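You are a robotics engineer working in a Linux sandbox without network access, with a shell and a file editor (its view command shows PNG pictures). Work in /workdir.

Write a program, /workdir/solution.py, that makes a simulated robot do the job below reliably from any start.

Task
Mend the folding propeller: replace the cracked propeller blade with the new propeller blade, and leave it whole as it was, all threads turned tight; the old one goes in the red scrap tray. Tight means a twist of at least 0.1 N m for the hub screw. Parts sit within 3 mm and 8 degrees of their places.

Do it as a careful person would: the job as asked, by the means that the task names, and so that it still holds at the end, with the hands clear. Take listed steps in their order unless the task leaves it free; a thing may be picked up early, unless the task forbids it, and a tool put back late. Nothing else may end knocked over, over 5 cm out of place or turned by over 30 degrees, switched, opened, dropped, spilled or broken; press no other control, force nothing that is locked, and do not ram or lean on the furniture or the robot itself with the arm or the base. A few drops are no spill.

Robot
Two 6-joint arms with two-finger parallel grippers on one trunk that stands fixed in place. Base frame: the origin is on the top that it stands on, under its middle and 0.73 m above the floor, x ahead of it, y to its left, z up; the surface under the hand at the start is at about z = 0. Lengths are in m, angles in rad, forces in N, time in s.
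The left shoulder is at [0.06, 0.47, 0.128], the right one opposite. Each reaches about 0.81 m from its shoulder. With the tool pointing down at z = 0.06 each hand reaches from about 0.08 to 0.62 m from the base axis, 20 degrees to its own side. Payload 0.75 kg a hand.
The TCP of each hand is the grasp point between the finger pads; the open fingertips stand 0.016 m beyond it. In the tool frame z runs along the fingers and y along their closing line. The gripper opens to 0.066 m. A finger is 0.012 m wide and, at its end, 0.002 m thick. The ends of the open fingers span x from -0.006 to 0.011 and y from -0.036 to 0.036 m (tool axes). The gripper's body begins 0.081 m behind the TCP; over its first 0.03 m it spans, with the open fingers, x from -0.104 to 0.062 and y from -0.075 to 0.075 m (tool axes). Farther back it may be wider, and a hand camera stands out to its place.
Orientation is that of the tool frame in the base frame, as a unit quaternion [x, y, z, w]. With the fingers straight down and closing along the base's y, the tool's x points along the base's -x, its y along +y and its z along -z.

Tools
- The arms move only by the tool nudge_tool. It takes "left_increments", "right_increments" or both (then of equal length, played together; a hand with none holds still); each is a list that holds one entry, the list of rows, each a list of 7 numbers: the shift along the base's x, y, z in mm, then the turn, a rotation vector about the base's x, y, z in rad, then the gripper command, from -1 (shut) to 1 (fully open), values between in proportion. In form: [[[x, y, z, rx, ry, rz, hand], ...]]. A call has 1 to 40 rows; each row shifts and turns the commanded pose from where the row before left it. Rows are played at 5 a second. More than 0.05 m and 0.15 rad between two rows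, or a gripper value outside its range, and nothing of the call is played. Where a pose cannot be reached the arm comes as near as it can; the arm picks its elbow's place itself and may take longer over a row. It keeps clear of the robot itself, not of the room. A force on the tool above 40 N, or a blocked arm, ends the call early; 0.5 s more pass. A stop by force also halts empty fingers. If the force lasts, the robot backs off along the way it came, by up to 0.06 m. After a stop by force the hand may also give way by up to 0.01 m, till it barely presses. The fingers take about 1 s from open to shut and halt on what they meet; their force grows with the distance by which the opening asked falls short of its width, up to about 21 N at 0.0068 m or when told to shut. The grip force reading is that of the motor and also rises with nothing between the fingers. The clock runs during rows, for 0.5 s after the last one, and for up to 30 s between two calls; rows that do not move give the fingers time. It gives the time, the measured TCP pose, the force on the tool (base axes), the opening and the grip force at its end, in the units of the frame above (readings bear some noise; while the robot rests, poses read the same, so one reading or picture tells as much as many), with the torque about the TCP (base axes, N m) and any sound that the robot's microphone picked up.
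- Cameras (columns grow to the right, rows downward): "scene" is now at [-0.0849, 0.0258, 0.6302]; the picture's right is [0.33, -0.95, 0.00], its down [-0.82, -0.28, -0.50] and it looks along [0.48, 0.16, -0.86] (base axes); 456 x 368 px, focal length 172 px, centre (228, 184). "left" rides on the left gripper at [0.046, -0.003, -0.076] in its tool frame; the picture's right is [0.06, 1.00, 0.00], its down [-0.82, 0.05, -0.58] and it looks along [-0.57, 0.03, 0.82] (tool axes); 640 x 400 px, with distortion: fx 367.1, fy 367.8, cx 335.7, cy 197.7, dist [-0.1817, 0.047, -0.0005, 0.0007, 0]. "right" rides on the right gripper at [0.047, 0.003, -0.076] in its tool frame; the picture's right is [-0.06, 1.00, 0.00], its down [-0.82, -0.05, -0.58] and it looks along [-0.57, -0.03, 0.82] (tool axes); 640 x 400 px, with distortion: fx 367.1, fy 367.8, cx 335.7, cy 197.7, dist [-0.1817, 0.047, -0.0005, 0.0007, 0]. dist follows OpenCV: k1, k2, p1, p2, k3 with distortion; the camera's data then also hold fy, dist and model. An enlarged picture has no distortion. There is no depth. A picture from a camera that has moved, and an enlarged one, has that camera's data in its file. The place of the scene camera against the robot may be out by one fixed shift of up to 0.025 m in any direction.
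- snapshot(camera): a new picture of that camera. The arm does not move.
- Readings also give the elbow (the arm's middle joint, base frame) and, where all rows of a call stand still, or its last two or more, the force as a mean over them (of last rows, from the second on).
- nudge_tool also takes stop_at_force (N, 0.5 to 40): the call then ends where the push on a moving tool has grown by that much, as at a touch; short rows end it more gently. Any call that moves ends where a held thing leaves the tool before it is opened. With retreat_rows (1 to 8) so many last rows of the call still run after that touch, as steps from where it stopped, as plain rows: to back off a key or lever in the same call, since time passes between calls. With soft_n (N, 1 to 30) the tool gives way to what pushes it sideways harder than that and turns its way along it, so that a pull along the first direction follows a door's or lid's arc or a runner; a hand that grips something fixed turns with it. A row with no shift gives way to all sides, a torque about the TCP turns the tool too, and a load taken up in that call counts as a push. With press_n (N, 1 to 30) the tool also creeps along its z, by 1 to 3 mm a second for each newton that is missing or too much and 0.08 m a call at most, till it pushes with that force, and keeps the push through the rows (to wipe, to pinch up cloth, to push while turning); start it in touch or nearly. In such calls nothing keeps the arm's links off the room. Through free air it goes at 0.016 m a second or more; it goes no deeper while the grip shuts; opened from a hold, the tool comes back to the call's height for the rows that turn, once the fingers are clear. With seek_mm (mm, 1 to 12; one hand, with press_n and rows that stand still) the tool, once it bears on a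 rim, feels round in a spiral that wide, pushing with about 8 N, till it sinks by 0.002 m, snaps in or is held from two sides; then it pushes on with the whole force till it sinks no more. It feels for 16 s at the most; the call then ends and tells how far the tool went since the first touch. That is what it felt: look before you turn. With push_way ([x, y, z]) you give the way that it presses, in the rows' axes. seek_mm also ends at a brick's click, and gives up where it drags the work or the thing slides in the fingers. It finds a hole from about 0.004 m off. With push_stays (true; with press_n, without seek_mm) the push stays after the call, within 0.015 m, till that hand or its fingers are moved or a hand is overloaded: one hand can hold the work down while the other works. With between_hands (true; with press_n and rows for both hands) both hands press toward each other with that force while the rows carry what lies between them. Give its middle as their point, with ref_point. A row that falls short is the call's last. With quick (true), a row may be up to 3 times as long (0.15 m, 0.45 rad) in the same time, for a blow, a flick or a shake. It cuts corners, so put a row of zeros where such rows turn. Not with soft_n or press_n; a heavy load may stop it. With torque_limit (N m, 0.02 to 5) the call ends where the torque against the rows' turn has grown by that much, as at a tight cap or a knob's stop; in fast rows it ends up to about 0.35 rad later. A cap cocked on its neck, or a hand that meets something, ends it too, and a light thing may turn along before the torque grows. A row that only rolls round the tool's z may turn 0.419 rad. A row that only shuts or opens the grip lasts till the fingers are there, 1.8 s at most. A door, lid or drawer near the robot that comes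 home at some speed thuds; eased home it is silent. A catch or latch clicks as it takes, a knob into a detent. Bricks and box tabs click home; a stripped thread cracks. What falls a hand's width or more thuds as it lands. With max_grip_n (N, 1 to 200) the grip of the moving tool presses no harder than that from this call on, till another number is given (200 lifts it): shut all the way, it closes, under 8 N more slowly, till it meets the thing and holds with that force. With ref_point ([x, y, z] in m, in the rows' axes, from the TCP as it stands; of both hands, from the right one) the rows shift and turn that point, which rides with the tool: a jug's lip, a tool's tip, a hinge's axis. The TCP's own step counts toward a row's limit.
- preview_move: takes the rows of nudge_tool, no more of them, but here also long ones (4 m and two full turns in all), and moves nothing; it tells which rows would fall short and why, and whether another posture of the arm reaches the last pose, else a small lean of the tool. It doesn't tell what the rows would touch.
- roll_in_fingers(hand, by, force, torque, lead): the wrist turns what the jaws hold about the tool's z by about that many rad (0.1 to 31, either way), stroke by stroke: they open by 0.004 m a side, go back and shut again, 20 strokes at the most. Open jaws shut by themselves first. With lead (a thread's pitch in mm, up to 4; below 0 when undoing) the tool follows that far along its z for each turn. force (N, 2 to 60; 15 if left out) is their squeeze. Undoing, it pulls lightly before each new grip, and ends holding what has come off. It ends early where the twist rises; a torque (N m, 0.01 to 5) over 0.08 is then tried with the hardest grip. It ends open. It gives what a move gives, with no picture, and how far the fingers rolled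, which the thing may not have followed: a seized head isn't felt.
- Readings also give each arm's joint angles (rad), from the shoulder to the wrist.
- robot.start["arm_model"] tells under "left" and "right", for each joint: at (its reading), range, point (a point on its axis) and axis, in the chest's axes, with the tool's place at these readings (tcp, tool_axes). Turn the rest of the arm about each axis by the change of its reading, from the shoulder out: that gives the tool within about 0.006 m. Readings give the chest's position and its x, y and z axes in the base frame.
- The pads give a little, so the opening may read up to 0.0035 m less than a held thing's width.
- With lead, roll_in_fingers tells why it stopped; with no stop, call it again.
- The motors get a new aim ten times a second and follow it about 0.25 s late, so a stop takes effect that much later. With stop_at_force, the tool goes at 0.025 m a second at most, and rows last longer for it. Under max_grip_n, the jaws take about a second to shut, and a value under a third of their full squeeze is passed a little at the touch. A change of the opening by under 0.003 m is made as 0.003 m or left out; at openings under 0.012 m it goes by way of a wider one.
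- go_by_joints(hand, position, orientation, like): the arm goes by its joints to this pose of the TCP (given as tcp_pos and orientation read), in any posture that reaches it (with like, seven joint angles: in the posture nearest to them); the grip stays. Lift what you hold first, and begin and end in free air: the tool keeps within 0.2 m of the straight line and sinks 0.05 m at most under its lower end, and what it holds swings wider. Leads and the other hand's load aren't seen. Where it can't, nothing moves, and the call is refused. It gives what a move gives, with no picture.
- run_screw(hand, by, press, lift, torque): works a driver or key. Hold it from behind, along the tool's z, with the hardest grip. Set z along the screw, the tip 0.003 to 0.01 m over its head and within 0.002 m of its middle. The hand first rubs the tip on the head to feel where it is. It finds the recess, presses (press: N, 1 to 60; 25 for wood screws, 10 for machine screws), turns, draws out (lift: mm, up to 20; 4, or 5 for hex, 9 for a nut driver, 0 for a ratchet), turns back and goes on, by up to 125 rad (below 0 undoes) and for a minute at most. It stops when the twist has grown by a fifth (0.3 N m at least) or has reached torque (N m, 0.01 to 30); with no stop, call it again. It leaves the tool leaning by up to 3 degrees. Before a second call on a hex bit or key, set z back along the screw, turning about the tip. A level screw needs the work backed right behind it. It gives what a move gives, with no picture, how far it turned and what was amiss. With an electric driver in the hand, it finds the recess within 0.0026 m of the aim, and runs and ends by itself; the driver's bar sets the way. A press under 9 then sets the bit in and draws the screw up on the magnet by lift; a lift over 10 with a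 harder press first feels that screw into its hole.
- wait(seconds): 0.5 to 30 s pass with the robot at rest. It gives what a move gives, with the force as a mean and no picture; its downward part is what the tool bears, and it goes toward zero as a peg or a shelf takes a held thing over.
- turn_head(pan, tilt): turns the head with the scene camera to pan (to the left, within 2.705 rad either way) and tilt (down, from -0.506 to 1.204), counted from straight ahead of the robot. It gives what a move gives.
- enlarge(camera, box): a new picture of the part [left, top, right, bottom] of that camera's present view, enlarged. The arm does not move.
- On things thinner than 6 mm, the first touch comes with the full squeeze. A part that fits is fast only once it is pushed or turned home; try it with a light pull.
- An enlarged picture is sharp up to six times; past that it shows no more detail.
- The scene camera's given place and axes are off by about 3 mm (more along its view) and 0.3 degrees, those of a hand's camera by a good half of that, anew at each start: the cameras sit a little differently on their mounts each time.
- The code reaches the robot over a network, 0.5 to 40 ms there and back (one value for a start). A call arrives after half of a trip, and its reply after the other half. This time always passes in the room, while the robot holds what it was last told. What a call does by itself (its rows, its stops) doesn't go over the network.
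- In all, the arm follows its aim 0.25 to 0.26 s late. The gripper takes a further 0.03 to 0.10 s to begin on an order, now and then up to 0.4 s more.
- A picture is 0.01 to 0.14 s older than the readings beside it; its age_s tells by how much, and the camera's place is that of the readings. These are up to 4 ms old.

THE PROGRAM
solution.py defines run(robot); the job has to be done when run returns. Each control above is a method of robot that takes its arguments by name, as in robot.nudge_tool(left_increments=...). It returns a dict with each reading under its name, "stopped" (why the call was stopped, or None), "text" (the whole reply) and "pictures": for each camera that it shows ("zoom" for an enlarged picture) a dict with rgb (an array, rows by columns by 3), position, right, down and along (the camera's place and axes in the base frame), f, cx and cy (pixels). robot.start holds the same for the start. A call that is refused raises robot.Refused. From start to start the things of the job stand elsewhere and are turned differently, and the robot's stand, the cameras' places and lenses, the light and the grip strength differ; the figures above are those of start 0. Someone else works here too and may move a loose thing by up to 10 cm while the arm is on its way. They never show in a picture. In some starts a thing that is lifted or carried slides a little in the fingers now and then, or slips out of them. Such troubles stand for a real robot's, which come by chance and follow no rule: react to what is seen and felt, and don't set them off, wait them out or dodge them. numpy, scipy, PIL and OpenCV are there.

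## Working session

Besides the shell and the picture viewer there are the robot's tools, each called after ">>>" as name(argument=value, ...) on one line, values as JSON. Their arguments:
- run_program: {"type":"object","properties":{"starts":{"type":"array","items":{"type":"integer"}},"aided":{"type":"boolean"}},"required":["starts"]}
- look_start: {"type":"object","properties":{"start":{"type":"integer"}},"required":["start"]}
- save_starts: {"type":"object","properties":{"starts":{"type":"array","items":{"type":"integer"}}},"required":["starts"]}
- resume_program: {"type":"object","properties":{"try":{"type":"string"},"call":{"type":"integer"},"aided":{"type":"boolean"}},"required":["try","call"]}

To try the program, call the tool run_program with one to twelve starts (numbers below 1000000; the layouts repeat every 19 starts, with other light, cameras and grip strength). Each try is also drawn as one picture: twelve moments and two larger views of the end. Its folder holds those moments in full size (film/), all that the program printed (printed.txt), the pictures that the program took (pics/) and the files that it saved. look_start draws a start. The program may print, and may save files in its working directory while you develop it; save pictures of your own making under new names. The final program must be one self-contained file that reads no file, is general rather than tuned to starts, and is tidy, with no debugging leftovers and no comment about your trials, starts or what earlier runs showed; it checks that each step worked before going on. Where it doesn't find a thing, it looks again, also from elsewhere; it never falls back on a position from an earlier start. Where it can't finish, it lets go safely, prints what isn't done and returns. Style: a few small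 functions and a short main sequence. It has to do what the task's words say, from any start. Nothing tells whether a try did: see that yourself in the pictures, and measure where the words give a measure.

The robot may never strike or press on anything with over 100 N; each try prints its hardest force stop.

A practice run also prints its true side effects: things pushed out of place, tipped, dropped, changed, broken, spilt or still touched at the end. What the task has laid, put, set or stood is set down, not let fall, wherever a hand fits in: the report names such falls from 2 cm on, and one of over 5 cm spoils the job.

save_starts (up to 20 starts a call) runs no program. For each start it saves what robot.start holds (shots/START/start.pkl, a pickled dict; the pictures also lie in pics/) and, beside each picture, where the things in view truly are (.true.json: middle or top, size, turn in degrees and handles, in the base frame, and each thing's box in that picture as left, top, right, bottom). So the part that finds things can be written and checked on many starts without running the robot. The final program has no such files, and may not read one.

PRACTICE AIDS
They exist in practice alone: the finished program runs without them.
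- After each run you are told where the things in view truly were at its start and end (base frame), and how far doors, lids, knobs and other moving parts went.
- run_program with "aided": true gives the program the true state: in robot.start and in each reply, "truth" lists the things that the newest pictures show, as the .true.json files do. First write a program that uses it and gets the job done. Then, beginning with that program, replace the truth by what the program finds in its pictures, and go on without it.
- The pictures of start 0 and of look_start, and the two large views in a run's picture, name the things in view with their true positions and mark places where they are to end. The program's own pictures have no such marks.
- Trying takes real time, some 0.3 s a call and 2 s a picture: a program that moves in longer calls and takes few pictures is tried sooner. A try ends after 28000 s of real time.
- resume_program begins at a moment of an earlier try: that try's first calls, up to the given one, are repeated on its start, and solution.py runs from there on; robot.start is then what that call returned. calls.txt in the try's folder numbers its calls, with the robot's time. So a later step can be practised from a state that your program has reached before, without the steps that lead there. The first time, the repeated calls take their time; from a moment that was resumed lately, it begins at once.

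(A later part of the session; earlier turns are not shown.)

```bash
cd /workdir && wc -l core.py models.py job.py dev.py e.py
```

```text
  637 core.py
   58 models.py
  844 job.py
  109 dev.py
   50 e.py
 1698 total
```

```bash
cd /workdir && sed -n 1,340p core.py
```

```text
"""Mend the folding propeller.  Lengths are in mm, angles in rad, poses are 4 x 4 matrices."""
from copy import copy
from functools import cached_property, lru_cache
from itertools import product
from types import SimpleNamespace

import cv2
import numpy as np
from numpy.linalg import inv, norm, solve
from scipy.linalg import block_diag
from scipy.ndimage import map_coordinates, maximum_filter1d
from scipy.spatial.transform import Rotation


class Failure(Exception):
    """A step did not work and cannot be retried."""


class Mishap(Failure):
    """A step did not work, but may when tried again."""


# ---------------------------------------------------------------- geometry

def pose(place=(0, 0, 0), turn=(0, 0, 0)):
    T = np.eye(4)
    T[:3, :3] = Rotation.from_rotvec(turn).as_matrix()
    T[:3, 3] = place
    return T


def frame(place, axes):
    return pose(place, Rotation.from_matrix(np.transpose(axes)).as_rotvec())


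def flat(x, y, z=0, yaw=0):
    return pose((x, y, z), (0, 0, yaw))


def down(x, y, z, yaw=0, pitch=0):
    """A tool pose with the fingers down; the camera looks along the yaw."""
    return flat(x, y, z, yaw) @ pose(turn=(0, np.pi + pitch, 0))


def above(T, height):
    return flat(0, 0, height) @ T


def apply(T, points):
    return np.asarray(points, float) @ T[:3, :3].T + T[:3, 3]


def minus(A, B):
    """The shift and the turn, in base axes, that take B to A."""
    return np.r_[A[:3, 3] - B[:3, 3], Rotation.from_matrix(A[:3, :3] @ B[:3, :3].T).as_rotvec()]


def plus(T, step):
    moved = pose(turn=step[3:]) @ T
    moved[:3, 3] = T[:3, 3] + step[:3]
    return moved


def yaw_of(T):
    return np.arctan2(T[1, 0], T[0, 0])


def wrap(angle):
    return (angle + np.pi) % (2 * np.pi) - np.pi


def adjoint(T):
    """Turns small motions in T's own axes into twists about the base origin."""
    R = T[:3, :3]
    return np.block([[R, np.cross(T[:3, 3], R.T).T], [np.zeros((3, 3)), R]])


def lathe(profile, x=0, y=0, n=48):
    angle = np.arange(n) * 2 * np.pi / n
    return np.vstack([np.c_[x + r * np.cos(angle), y + r * np.sin(angle), np.full(n, z)] for r, z in profile])


def grid(xs, ys, zs):
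    return np.array([(x, y, z) for x in xs for y in ys for z in zs], float)


# ---------------------------------------------------------------- what is known of poses

class Belief:
    """One Kalman filter over the errors of the arms, the cameras and the things."""

    def __init__(self):
        self.cov = np.zeros((0, 0))
        self.members = []

    def enrol(self, member, sigma):
        member.slot = np.arange(len(sigma)) + len(self.cov)
        self.cov = block_diag(self.cov, np.diag(np.square(sigma)))
        self.members.append(member)

    def fade(self, slot, keep, sigma):
        self.cov[slot] *= keep
        self.cov[:, slot] *= keep
        self.cov[slot, slot] += np.square(sigma)

    def correct(self, step):
        for member in self.members:
            member.correct(step[member.slot])


class Body:
    """A rigid thing whose uncertain pose rides on a parent: the table, an arm or another body."""

    def __init__(self, belief, name='', outlines=(), marks=(), seat=None, grips=(), hints=()):
        self.belief, self.name, self.outlines, self.marks, self.hints = belief, name, outlines, marks, hints
        self.seat, self.grips, self.grip, self.parent, self.local, self.found = seat, grips, None, None, pose(), False
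        belief.enrol(self, np.zeros(6))

    def put(self, local, sigma, parent=None):
        self.parent, self.local, self.found = parent, local, True
        self.belief.fade(self.slot, 0, sigma)

    def correct(self, step):
        self.local = self.local @ pose(step[:3], step[3:])

    @property
    def pose(self):
        return self.parent.pose @ self.local if self.parent else self.local

    def twists(self):
        G = self.parent.twists() if self.parent else np.zeros((6, len(self.belief.cov)))
        G[:, self.slot] = adjoint(self.pose)
        return G


def lying(shift, turn):
    """The uncertainty of a thing that rests on a level surface."""
    return shift, shift, .3, .002, .002, turn


# ---------------------------------------------------------------- pictures

MAT_COLOUR = np.array([.285, .385, .33])
EDGE_CHANNELS = dict(light=(1, 1, 1), dark=(-1, -1, -1), any=(1, 1, 1), orange=(.7, 0, -4),
                     red=(2, -2, 0), blue=(0, -4, 4), not_blue=(0, 4, -4), solid=(5, -6, 1), slate=(8, -4, -4))


def white_balance(rgb):
    """Channel gains that give the green mat its usual colour."""
    pixels = rgb.reshape(-1, 3) + 1.
    mat = np.median(pixels[(pixels[:, 1] > 1.12 * pixels[:, 0]) & (pixels[:, 1] > pixels[:, 2])], axis=0)
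    return MAT_COLOUR * mat.sum() / mat


class View:
    """A picture and the camera body that took it."""

    def __init__(self, picture, eye, gains):
        self.eye, self.dist = eye, picture.get('dist')
        self.focal = np.array([picture['f'], picture.get('fy', picture['f'])])
        self.centre = np.array([picture['cx'], picture['cy']]) - .5
        self.image = cv2.GaussianBlur((picture['rgb'] * gains).astype(np.float32), (0, 0), .7)
        self.size = np.array(self.image.shape[1::-1])
        self.clear = np.zeros(self.image.shape[:2], np.uint8)
        self.clear[2:-2, 2:-2] = 1

    def without(self, hulls):
        """The same view with the parts behind these hulls left out."""
        view = copy(self)
        view.clear = self.clear.copy()
        for hull in hulls:
            cv2.fillPoly(view.clear, [self.pixels(self.rim(hull)[0], 1.3).astype(np.int32)], 0)
        return view

    def frozen(self):
        """The same view, which stays valid after the camera has moved."""
        view = copy(self)
        view.eye = SimpleNamespace(pose=self.eye.pose)
        return view

    def pixels(self, P, limit=2.):
        """Pixels of points that are given in the camera's axes."""
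        x = P[..., :2] / np.maximum(P[..., 2:], 1)
        if self.dist is not None:
            k1, k2, p1, p2, _ = self.dist
            a, b = x[..., :1], x[..., 1:]
            r2 = np.minimum(a * a + b * b, limit ** 2)
            skew = np.concatenate([2 * p1 * a * b + p2 * (r2 + 2 * a * a), p1 * (r2 + 2 * b * b) + 2 * p2 * a * b], -1)
            x = x * (1 + k1 * r2 + k2 * r2 * r2) + skew
        return x * self.focal + self.centre

    def project(self, points):
        return self.pixels(apply(inv(self.eye.pose), points))

    def shows(self, u):
        return map_coordinates(self.clear, [u[..., 1], u[..., 0]], order=0) > 0

    def rim(self, hull, step=5):
        """Points along the silhouette of a convex hull, and its tangents, in the camera's axes."""
        P = apply(inv(self.eye.pose), hull)
        P[:, 2] = np.maximum(P[:, 2], 5)
        u = (P[:, :2] / P[:, 2:] * self.focal).astype(np.float32)
        ring = cv2.convexHull(u, returnPoints=False).ravel()
        length = norm(u[np.roll(ring, -1)] - u[ring], axis=1) + 1e-6
        ends = np.cumsum(length)
        count = int(np.clip(ends[-1] / step, 12, 400))
        along = (np.arange(count) + .5) * ends[-1] / count
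        i = np.searchsorted(ends, along)
        A, B, w = P[ring[i]], P[np.roll(ring, -1)[i]], ((ends[i] - along) / length[i])[:, None]
        w = w / A[:, 2:] / (w / A[:, 2:] + (1 - w) / B[:, 2:])
        return A * w + B * (1 - w), B - A

    def outline(self, hull):
        """The visible silhouette: its points in space, their pixels and their outward normals."""
        P, tangent = self.rim(hull)
        u = self.pixels(P)
        t = self.pixels(P + 1e-4 * tangent) - u
        t /= norm(t, axis=1, keepdims=True) + 1e-12
        seen = self.shows(u)
        return apply(self.eye.pose, P[seen]), u[seen], np.c_[t[:, 1], -t[:, 0]][seen]

    @cached_property
    def channels(self):
        level = cv2.blur(self.image.sum(2), (41, 41)) + 60
        return {name: self.image @ np.float32(mix) / level for name, mix in EDGE_CHANNELS.items()}

    @cached_property
    def colours(self):
        """How much each pixel looks like each colour, from 0 to 1."""
        level = self.image.sum(2)
        r, g, b = np.moveaxis(self.image, 2, 0) / (level + 15)
        mat = np.clip(np.minimum((g - r - .03) / .04, (g - b) / .025), .01, 1)
        slate = np.clip((.06 - np.hypot(g - r, b - g - .01)) / .025, 0, 1)
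        grey = np.clip((.07 - np.abs(r - g)) / .03, 0, 1)
        orange = np.minimum((r - g - .06) / .08, (g - b - .04) / .05)
        tone = level * cv2.blur(mat, (101, 101)) / cv2.blur(level * mat + .01, (101, 101))
        mid_tone = np.clip(np.minimum((tone - .42) / .1, (1.4 - tone) / .2), 0, 1)
        raw = dict(mat=mat, slate=slate, mid_tone=mid_tone, not_slate=1 - slate * (1 + mid_tone) / 2,
                   orange=orange, not_orange=1 - orange, red=np.minimum((r - g - .12) / .1, (.13 - g + b) / .05),
                   blue=(b - g - .02) / .04, grey=grey, white=np.minimum((tone - 1.05) / .15, grey),
                   ground=np.maximum(mat, .8 * grey),
                   rather_warm=np.maximum((r - b - .04) / .06, .7), rather_pale=np.maximum((.13 - r + b) / .06, .7))
        return {name: np.float32(np.clip(value, 0, 1)) for name, value in raw.items()}

    def circles(self, centres, radii, n):
        """The log of the brightness at n points of level circles round each centre."""
        u = self.project(np.reshape(centres, (-1, 1, 3)) + lathe([(r, 0) for r in radii], n=n))
        level = map_coordinates(self.image.sum(2), [u[..., 1], u[..., 0]], order=1, mode='nearest')
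        return np.log(level + 30).reshape(-1, len(radii), n)

    def edges(self, channel, u, normal, reach):
        """The strongest fitting edge along each normal, and whether there is one."""
        s = np.arange(-reach - 1, reach + 1.01, .5)
        line = u[:, None] + s[:, None] * normal[:, None]
        profile = map_coordinates(self.channels[channel], [line[..., 1], line[..., 0]], order=1, mode='nearest')
        drop, s = (profile[:, :-4] - profile[:, 4:]) * self.shows(line[:, 2:-2]), s[2:-2]
        if channel == 'any':
            drop = np.abs(drop)
        k = np.clip((drop * (1 - .4 * (s / reach) ** 2)).argmax(1), 1, len(s) - 2)
        a, b, c = (drop[np.arange(len(u)), k + i] for i in (-1, 0, 1))
        offset = s[k] + .5 * np.clip(.5 * (a - c) / np.minimum(a - 2 * b + c, -1e-9), -1, 1)
        return offset, (b > .04) & (np.abs(s[k]) < reach - .6)

    def best_shift(self, outlines, radius):
        """The shift in pixels at which the outlines lie best on the picture's edges."""
        step = max(1, radius // 30)
        shifts = np.arange(-radius, radius + 1, step)
        score = np.zeros((len(shifts), len(shifts)))
        for channel in {channel for _, channel in outlines}:
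            slope = np.array(np.gradient(cv2.GaussianBlur(self.channels[channel], (0, 0), .7 * step + .3)))
            slope *= self.clear / (norm(slope, axis=0) + .02 / step)
            gy, gx = np.pad(slope, ((0, 0), (radius, radius), (radius, radius)))
            for hull in (hull for hull, name in outlines if name == channel):
                _, u, normal = self.outline(hull)
                for (x, y), (nx, ny) in zip(np.round(u).astype(int), normal):
                    window = np.s_[y:y + 2 * radius + 1:step, x:x + 2 * radius + 1:step]
                    drop = -gx[window] * nx - gy[window] * ny
                    score += (drop if channel == 'any' else np.maximum(drop, 0)) ** 4
        row, column = np.unravel_index(score.argmax(), score.shape)
        return np.array([shifts[column], shifts[row]])


def placed(body, outlines):
    return [(apply(body.pose, hull), channel) for hull, channel in outlines]


def pixel_slopes(view, points):
    """How the pixels of points move with a twist about the base origin: n x 2 x 6."""
    u = view.project(points)
    slope = np.stack([(view.project(points + 1e-3 * axis) - u) / 1e-3 for axis in np.eye(3)], -1)
    return np.concatenate([slope, np.cross(points[:, None], slope)], -1)


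def fit(view, body, outlines=None, least=.4):
    """Corrects the belief so that the body's outlines match the picture; tells whether they do."""
    belief, outlines = body.belief, outlines or body.outlines
    total, share = np.zeros(len(belief.cov)), 0
    middle = apply(body.pose, [np.vstack([hull for hull, _ in outlines]).mean(0)])
    slope = pixel_slopes(view, middle)[0] @ (body.twists() - view.eye.twists())
    radius = int(min(3 * np.sqrt(np.diag(slope @ belief.cov @ slope.T).max()) + 4, 110))
    shift = view.best_shift(placed(body, outlines), radius)
    pixel = max(.6, .25 * view.focal[0] / norm(middle - view.eye.pose[:3, 3]))
    for reach in [r for r in (20, 14, 9) if r < radius / 3] + [max(r, 2 + pixel) for r in (6, 4, 3, 2.5)]:
        found, count = [], 0
        for hull, channel in placed(body, outlines):
            points, u, normal = view.outline(hull)
            offset, good = view.edges(channel, u + shift, normal, reach)
            found.append(np.c_[points, normal, offset + normal @ shift][good])
            count += len(u)
        found = np.vstack(found)
        if len(found) < 8:
            share = 0
            break
        A = np.einsum('ni,nij->nj', found[:, 3:5], pixel_slopes(view, found[:, :3]))
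        G = body.twists() - view.eye.twists()
        spread, wanted = G @ belief.cov @ G.T, found[:, 5] + A @ G @ total
        miss, shift = found[:, 5] - found[:, 3:5] @ shift, np.zeros(2)
        for scale in np.geomspace(reach, max(reach / 6, .6, pixel / 2), 8):
            weight = (1 + (miss / scale) ** 2) ** -2 / pixel ** 2 * min(.5, 30 / len(found))
            info = A.T @ (A * weight[:, None])
            gain = belief.cov @ G.T @ inv(np.eye(6) + info @ spread)
            step = gain @ A.T @ (weight * wanted)
            miss = wanted - A @ G @ step
        belief.correct(step - total)
        total, share = step, np.sum(np.abs(miss) < .4 + pixel) / count
    if share >= least:
        belief.cov -= gain @ info @ G @ belief.cov
        belief.cov = (belief.cov + belief.cov.T) / 2
    else:
        belief.correct(-total)
    return share >= least


def chart(views, xs, ys, z):
    """A function that maps a colour on a level plane, as the mean of the views; what none shows counts as half."""
    plane = np.dstack([*np.meshgrid(xs, ys, indexing='ij'), np.full((len(xs), len(ys)), z)])
    pixels = [view.project(plane).astype(np.float32) for view in views]
    seen = [cv2.remap(view.clear, u, None, cv2.INTER_NEAREST) for view, u in zip(views, pixels)]

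    @lru_cache(None)
```

```bash
cd /workdir && sed -n 340,700p core.py; cat models.py
```

```text
    @lru_cache(None)
    def colour_map(colour):
        total = sum(cv2.remap(view.colours[colour], u, None, cv2.INTER_LINEAR) * shown for view, u, shown in zip(views, pixels, seen))
        return (total + .005) / (sum(seen) + np.float32(.01))
    return colour_map


def find(views, marks, centre, radius, yaws=np.arange(-np.pi, np.pi, .035), rests=(pose(),), cell=2):
    """Searches a square for a thing's colour marks, in each way that it may rest; gives the best pose and its score."""
    margin = int(max(norm(points, axis=1).max() for points, _ in marks) / cell) + 1
    side = 2 * int(radius / cell) + 1
    offsets = (np.arange(side + 2 * margin) - margin - side // 2) * cell
    xs, ys = centre[0] + offsets, centre[1] + offsets
    level = lru_cache(None)(lambda k: chart(views, xs, ys, k * cell))
    best, best_score = pose(), 0
    for rest, yaw in product(rests, yaws):
        T, score = flat(0, 0, 0, yaw) @ rest, 1
        for points, colour in marks:
            cells = np.round(apply(T, points) / cell).astype(int) + (margin, margin, 0)
            score = score * sum(level(k)(colour)[i:i + side, j:j + side] for i, j, k in cells) / len(cells)
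        i, j = np.unravel_index(score.argmax(), score.shape)
        if score[i, j] > best_score:
            best, best_score = flat(xs[i + margin], ys[j + margin]) @ T, score[i, j]
    return best, best_score


def camera_pose(picture):
    return frame(1000 * np.array(picture['position']), [picture[k] for k in ('right', 'down', 'along')])


def zoom_box(view, point, width):
    """The part of a full view that spans so many mm around a point."""
    half = width / 2 * view.focal[0] / norm(point - view.eye.pose[:3, 3]) * view.size / view.size[0]
    half = half * np.clip(half[0], view.size[0] / 12, view.size[0] / 2) / half[0]
    middle = np.clip(view.project(point), half, view.size - half)
    return [int(a) for a in np.r_[middle - half, middle + half]]


class Head:
    """The scene camera."""

    def __init__(self, robot, belief):
        self.robot, self.eye = robot, Body(belief)
        robot.turn_head(pan=0, tilt=.95)
        picture = self.robot.snapshot(camera='scene')['pictures']['scene']
        self.eye.put(camera_pose(picture), (14, 14, 14, .006, .006, .006))
        self.gains = white_balance(picture['rgb'])
        self.wide = View(picture, self.eye, self.gains)

    def look(self, point, width):
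        picture = self.robot.enlarge(camera='scene', box=zoom_box(self.wide, point, width))['pictures']['zoom']
        return View(picture, self.eye, self.gains)


# ---------------------------------------------------------------- arms

JOINTS = [0, 1, 3, 4, 5, 6]
SAG, FRICTION_BAND = np.array([[0, -10, -8, 0, 2, 0], [1.8, 12, 9, 2.6, 3, 2]]) / 1000
JITTER = np.array([.7, 1.5, 1.5, 1, 1, 1]) / 1000
OFFSET_SIGMA = np.array([.035, .025, .025, .04, .05, .04])
FLEX_SIGMA = np.array([2, 3, 3, 4, 5, 4]) / 1000
FULL_OPEN = 66
JOINT_MARGIN = np.array([.02, .1, .2, .1, .08, .05])
STRAIGHT_ELBOW, STRAIGHT_WRIST, WRIST = .45, .25, np.array([0, 0, -200, 1])


def finger(gap, side, length, margin=0):
    """The hull of one finger, in the tool's axes, from its tip back by so many mm."""
    return np.vstack([grid((-1.3 - .3 * back - margin, 9 + .185 * back + margin),
                           side * (gap / 2 + np.array([.07 * back - margin, 1.6 + .4 * back + margin])),
                           [16 - back]) for back in (0, length)])


class Arm:
    """One arm.  q is what the motors read and offset what lies between q and the links.

    A joint rests where its aim is q + sag, and moves once the aim is a friction band beyond that.
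    """

    def __init__(self, robot, belief, side):
        self.robot, self.belief, self.side = robot, belief, side
        model, chest = robot.start['arm_model'][side], np.array(robot.start['chest position'])
        self.zero, self.limits = np.array(model['at'])[JOINTS], np.array(model['range'])[JOINTS]
        self.pivots = 1000 * (np.array(model['point'])[JOINTS] + chest)
        self.axes = np.array([axis / norm(axis) for axis in np.array(model['axis'])[JOINTS]])
        self.tool = frame(1000 * (model['tcp'] + chest), model['tool_axes'])
        self.error, self.sag, self.band, self.opening, self.heard = np.zeros(12), SAG, FRICTION_BAND, FULL_OPEN, ''
        belief.enrol(self, np.r_[OFFSET_SIGMA, FLEX_SIGMA])
        self.take(robot.start)
        self.aim, self.q_seen, self.lost = self.q + self.sag, self.q, True
        picture = robot.start['pictures'][side]
        self.eye, self.gains = Body(belief), white_balance(picture['rgb'])
        self.eye.put(inv(self.pose) @ camera_pose(picture), np.zeros(6), self)
        self.wide = View(picture, self.eye, self.gains)
        self.limits[2, 0], self.limits[4, 0] = STRAIGHT_ELBOW, STRAIGHT_WRIST
        self.limit_swing()

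    def limit_swing(self):
        """Finds how far the shoulder may swing toward the trunk."""
        free, blocked = self.q[0], 2.
        for _ in range(8):
            swing = (free + blocked) / 2
            rows = self.rows([np.r_[angle, self.q[1:]] for angle in np.linspace(self.q[0], swing, 6)], [FULL_OPEN] * 6)
            if 'every row is in reach' in self.robot.preview_move(**{self.side + '_increments': [rows]}):
                free = swing
            else:
                blocked = swing
        self.limits[0, 1] = free

    def forward(self, q):
        """The tool pose at these joint angles, and each joint's twist."""
        T, twists = np.eye(4), []
        for pivot, axis, angle in zip(self.pivots, self.axes, q - self.zero):
            way = T[:3, :3] @ axis
            twists.append(np.r_[np.cross(apply(T, pivot), way), way])
            T = T @ pose(pivot, axis * angle) @ pose(-pivot)
        return T @ self.tool, np.transpose(twists)

    def jacobian(self, q, point=(0, 0, 0)):
        T, J = self.forward(q)
        T = T @ pose(point)
        return T, np.vstack([J[:3] + np.cross(J[3:].T, T[:3, 3]).T, J[3:]])

    def inverse(self, T, q):
        scale = np.repeat([.001, 1], 3)
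        for _ in range(40):
            now, J = self.jacobian(q)
            miss, J = minus(T, now) * scale, J * scale[:, None]
            if norm(miss) < 1e-6:
                break
            step = solve(J.T @ J + 1e-5 * np.eye(6), J.T @ miss)
            q = q + step / max(1, np.abs(step).max() / .3)
        return q

    def correct(self, step):
        self.error = self.error + step

    @property
    def offset(self):
        return self.error[:6] + self.error[6:]

    @property
    def pose(self):
        return self.forward(self.q + self.offset)[0]

    def twists(self):
        G = np.zeros((6, len(self.belief.cov)))
        G[:, self.slot] = np.tile(self.forward(self.q + self.offset)[1], 2)
        return G

    def take(self, reply):
        self.reply, self.q = reply, np.array(reply[self.side + '_joint angles'])[JOINTS]
        self.gap, self.heard = 1000 * reply[self.side + '_finger_gap'], self.heard + str(reply.get('heard') or '')
        return reply

    def look(self, point=None, width=None, past_fingers=True):
        """A picture of the hand's camera, enlarged round a point if one is given."""
        self.take(self.robot.wait(seconds=.5))
        if point is None:
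            picture = self.robot.snapshot(camera=self.side)['pictures'][self.side]
        else:
            picture = self.robot.enlarge(camera=self.side, box=zoom_box(self.wide, point, width))['pictures']['zoom']
        keep = np.exp(-norm((self.q - self.q_seen) * [1, 1, 1, 1, 1, .3]) / .5 - .02)
        self.belief.fade(self.slot[6:], keep, FLEX_SIGMA * np.sqrt(1 - keep ** 2))
        self.error[6:] *= keep
        self.q_seen = self.q
        fingers = [apply(self.pose, finger(self.gap, side, 72, .7)) for side in (-1, 1) if past_fingers]
        return View(picture, self.eye, self.gains).without(fingers)

    def rows(self, aims, openings):
        poses = [self.forward(aim)[0] for aim in [self.aim, *aims]]
        return [[*map(float, minus(B, A)), float(np.clip(2 * opening / FULL_OPEN - 1, -1, 1))]
                for A, B, opening in zip(poses, poses[1:], openings)]

    def send(self, aims, openings=None, **options):
        """Plays a list of joint aims; gives the reason of an early stop, if any."""
        openings = openings or [self.opening] * len(aims)
        for i in range(0, len(aims), 40):
            rows = self.rows(aims[i:i + 40], openings[i:i + 40])
            reply = self.take(self.robot.nudge_tool(**{self.side + '_increments': [rows]}, **options))
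            stop = reply['stopped'] or next((key for key in reply if 'out of reach' in key), None)
            self.aim, self.opening = aims[i:i + 40][-1], openings[i:i + 40][-1]
            if stop:
                self.aim, self.lost = self.q + self.sag, True
                return stop
        return None

    def sync(self):
        """Sets the aim by the joints, in free air, after which it is known exactly."""
        self.aim, self.lost = self.q + self.sag, False
        T = self.forward(self.aim)[0]
        self.take(self.robot.go_by_joints(hand=self.side, position=list(T[:3, 3] / 1000),
                                          orientation=list(Rotation.from_matrix(T[:3, :3]).as_quat()),
                                          like=list(np.insert(self.aim, 2, 0))))

    def solve(self, T, q):
        return self.inverse(T, q + self.offset) - self.offset

    def plan(self, *path, margin=1.):
        """The joint angles at the end of a path of poses, or None where it is not in easy reach."""
        q, room = self.solve(path[0], np.array([.9, .2, 1.4, 0, 1.4, 0])), margin * JOINT_MARGIN
        q[5] = wrap(q[5])
        for T in path:
            q = self.solve(T, q)
            within = np.all((q > self.limits[:, 0] + room) & (q < self.limits[:, 1] - room))
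            if not within or norm(minus(T, self.forward(q + self.offset)[0])) > .01:
                return None
        return q

    def may_reach(self, poses):
        """A quick first check of many poses, by the place of the wrist."""
        x, y, z = ((poses @ WRIST)[:, :3] - self.pivots[1]).T
        swing = np.arctan2(y, x) * self.axes[0, 2] - self.offset[0]
        distance = norm([x, y, z], axis=0)
        return (swing < self.limits[0, 1] - JOINT_MARGIN[0]) & (distance > 230) & (distance < 580)

    def play(self, qs, free=True):
        """Runs through joint angles and rests at the last; moves in free air teach the sag and the friction."""
        start, way, aims = self.q, np.zeros(6), []
        for before, q in zip([start, *qs], qs):
            way = np.clip(way + (q - before) / .0006, -1, 1)
            aims.append(q + self.sag + way * self.band)
        jump = minus(self.forward(aims[0])[0], self.forward(self.aim)[0])
        lead_in = np.linspace(self.aim, aims[0], 2 * int(max(norm(jump[:3]) / 45, norm(jump[3:]) / .14)) + 2)[1:-1]
        stop = self.send([*lead_in, *aims, aims[-1], qs[-1] + self.sag])
        if free and not self.lost:
            miss = np.clip(qs[-1] - self.q, -.015, .015) * (np.abs(way) == 1) * [.4, .8, .8, .4, .4, .4]
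            local = np.exp(-norm((self.q - start)[:3]) / .2) / 2
            self.sag = self.sag + miss * (1 - local)
            self.band = np.clip(self.band + miss * way * local, .3 * FRICTION_BAND, 2 * FRICTION_BAND)
        return stop

    def line(self, T, step):
        A, qs = self.pose, [self.q]
        way = minus(T, A)
        count = int(np.ceil(max(norm(way[:3]) / step, norm(way[3:]) / .1, 1)))
        for share in np.arange(1, count + 1) / count:
            qs.append(self.solve(plus(A, way * share), qs[-1]))
        return qs[1:]

    def go(self, T, step=25):
        return self.play(self.line(T, step))

    def press(self, T, step=2):
        """Goes toward a pose that may lie beyond what the hand touches: each mm beyond makes about 0.75 N."""
        return self.play(self.line(T, step), free=False)

    def wiggle(self, size=3):
        """Circles the aim, which frees the joints from their friction and lets a part slide off a chamfer."""
        T = self.pose
        steps = [self.solve(flat(size * np.cos(a), size * np.sin(a)) @ T, self.q) - self.q for a in np.arange(8) * np.pi / 2]
        self.send([self.aim + step + np.sign(step) * self.band * .7 for step in steps] + [self.aim])

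    def swing(self, T, step=30):
        """Goes to a pose in free air, at an even height and within the joints' limits."""
        q, height = self.plan(T, margin=.3), self.pose[2, 3]
        if q is None:
            raise Failure(f'the {self.side} arm cannot reach {T[:3, 3].round()}')
        poses = [self.forward(between)[0] for between in np.linspace(self.q, q, 9)]
        ways = np.array([minus(B, A) for A, B in zip(poses, poses[1:])])
        count = int(8 * max(norm(ways[:, :3], axis=1).max() / step, norm(ways[:, 3:], axis=1).max() / .11)) + 1
        qs = []
        for between, z in zip(np.linspace(self.q, q, count + 1), np.linspace(height, T[2, 3], count + 1)):
            there = self.forward(between + self.offset)[0]
            qs.append(self.solve(above(there, max(z - there[2, 3], 0)), between))
        stop = self.play(qs[1:])
        if stop or np.abs(self.q - q).max() > .06:
            raise Mishap(f'the {self.side} arm was held up on its way: {stop}')

    def trim(self, T, slack=1., point=(0, 0, 0), tries=3):
        """Closes in on a pose, each time with the few joints that do so best; tells whether it got there."""
        weight = 1 / (slack * np.array([.4, .4, 1.3, .015, .015, .007]))
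        subsets = [[j for j in range(6) if bits >> j & 1] for bits in range(1, 64)]
        for attempt in range(tries + 1):
            now, J = self.jacobian(self.q + self.offset, point)
            miss, J = minus(T @ pose(point), now) * weight, J * weight[:, None]
            if norm(miss) < 1.3 or attempt == tries or norm(miss[:3] / weight[:3]) > 15:
                return norm(miss) < 3
            options = []
            for use in subsets:
                step = np.zeros(6)
                step[use] = solve(J[:, use].T @ J[:, use] + np.eye(len(use)) / .03 ** 2, J[:, use].T @ miss)
                cost = norm(miss - J @ step) ** 2 + norm(step / .03) ** 2 + norm((J * JITTER)[:, use]) ** 2
                options.append((cost, tuple(step)))
            self.play([self.q + min(options)[1]])

    def roll(self, *moves, rate=.14, **options):
        """Turns the last joint alone through pairs of angle and opening."""
        aims, openings = [self.aim], []
        for angle, opening in moves:
            count = max(1, int(np.ceil(abs(angle) / rate)))
            aims += [aims[-1] + np.eye(6)[5] * angle * i / count for i in range(1, count + 1)]
            openings += [opening] * count
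        return self.send(aims[1:], openings, **options)

    def jaws(self, opening, **options):
        self.send([self.aim], [opening], **options)
        return self.gap


# ---------------------------------------------------------------- the things: convex hulls, each with its kind of edge

def aerofoil(profile):
    return np.vstack([grid([x], (-half, half), [z]) for x, half, z in profile])


def moved(T, outlines):
    return [(apply(T, hull), channel) for hull, channel in outlines]


def toned(outlines, channel):
    return [(hull, channel) for hull, _ in outlines]


BASE = [(grid((-30, 30), (-180, 180), (0, 6)), 'blue')] + [
    (lathe([(4.3, 8.4)], x, y), 'light') for x in (-19.5, 19.5) for y in (-110, 110)]
MOTOR = [(lathe([(32.5, 52), (32.5, 60.5), (31, 62)]), 'solid')]
RING = lathe([(11.4, 0), (12, .6), (12, 9.4), (11.4, 10)])
BARE_HUB = MOTOR + [(lathe([(3, 62), (3, 97), (1.9, 99)]), 'dark'), (RING + (0, 18, 62), 'dark')]
FORK = [(grid((13 * side, 17.5 * side), (-164, -152), (62, 70.5)), 'any') for side in (-1, 1)]
CAP = [(lathe([(26.7, 0), (26.7, 7.3), (14, 25), (11.4, 31.2), (6.5, 34.3), (2, 36)]), 'orange')]
PLATE = [(lathe([(27, 0), (27, 3.3), (26.3, 4)]), 'any'), (lathe([(7.5, 4), (7.5, 15.5)]), 'any')]
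SCREW = [(lathe([(5.25, 0), (5.25, 2.7), (4.4, 4)]), 'any')]
BLOCK = [(grid((-35, 35), (-15, 15), [7]), 'light')]
TRAY = [(grid((-115, 115), (-37.5, 37.5), (0, 22)), 'red')]
AEROFOIL = [(aerofoil([(33, 12.2, 3.5), (43, 15.2, 3.5), (58, 16.5, 3), (76, 16.3, 3), (104, 14.2, 2.5), (125, 12.2, 2),
                       (150, 8.6, 2), (162, 5.9, 1.5), (168, 1.5, 1.5)]), 'any')]
BLADE = [(RING, 'any'), (lathe([(5.2, 10)]), 'any'), *AEROFOIL]
LOOSE_BLADE = toned(BLADE[::2], 'slate') + BLADE[1:2]

CAP_SEAT, PLATE_SEAT, BLADE_SEAT = flat(0, 0, 75), flat(0, 0, 72, np.pi / 2), flat(0, -18, 62, -np.pi / 2)
OTHER_SEAT = flat(0, 0, 0, np.pi) @ BLADE_SEAT
BLOCK_CORNERS = [flat(29.5 * a, 9.5 * b, 7, turn - a * b * np.pi / 4) for a, b, turn in product((-1, 1), (-1, 1), (0, np.pi))]
UPRIGHTS = [lathe([(32.5, 6), (32.5, 35), (32.5, 62), (3, 99)], n=12)] + [
    grid((-17, 0, 17), (152 * side, 164 * side), (6, 40, 72)) for side in (-1, 1)]
BLADE_BOX = grid(np.r_[0:169:21], (-17, 17), (0, 10))

BLADE_MIDDLE = (78, 0, 5)
BLADE_RESTS = [pose(), flat(0, 0, 7), flat(0, 0, 62)] + [
    pose((0, 0, z), (0, slope, 0)) for a in np.radians(np.r_[4:42:4]) for z, slope in ((2 + 12 * a, -a), (168 * np.sin(a), a))]

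# Points of a thing and round it, with the colour that each group shows.
JIG_MARKS = [(grid((-24, -18), np.r_[-150:-59:15, 60:151:15], [6]), 'blue'), (lathe([(10, 88), (20, 88)], n=8), 'orange'),
             (grid([-42], np.r_[-170:171:20], [0]), 'mat')]
TRAY_MARKS = [(grid(np.r_[-108:109:18], (-28, 0, 28), [15]), 'red'), (grid((-130, 130), (-20, 0, 20), [15]), 'mat')]
BLOCK_MARKS = [(grid(np.r_[-30:31:10], (-9, 9), [7]), 'white'),
               (np.vstack([grid(np.r_[-30:31:15], (-24, 24), [4]), grid((-44, 44), (-10, 0, 10), [4])]), 'mat')]
CAP_MARKS = [(lathe([(r, z)], n=12), colour) for r, z, colour in ((10, 20, 'orange'), (20, 10, 'orange'), (42, 0, 'not_orange'))]
PLATE_MARKS = [(lathe([(r, 4)], n=12), 'grey') for r in (10, 22)] + [(arc, 'ground') for arc in np.split(lathe([(34, 2)], n=16), 4)]
BLADE_MARKS = [(lathe([(8.5, 10)], n=10), 'slate'),
               (np.vstack([grid(np.r_[18:131:14], [0], [4]), grid((60, 80, 100), (-10, 10), [4])]), 'slate')] + [
    (np.array([(-22, 6, 4), (22, 16, 4), (150, 18, 4), (178, 4, 4), *grid(np.r_[0:141:20], [24], [4])]) * (1, side, 1), 'not_slate')
    for side in (-1, 1)]
SCRAP_MARKS = [(BLADE_MARKS[1][0] + (0, 0, 4), 'grey'), (grid(np.r_[0:161:20], (-26, 26), [8]), 'red')]
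NEW_HINTS, OLD_HINTS = [[(BLADE_MARKS[1][0], 'mid_tone'), (grid((146, 152, 158), (-3, 3), [3]), tip)]
                        for tip in ('rather_warm', 'rather_pale')]
```

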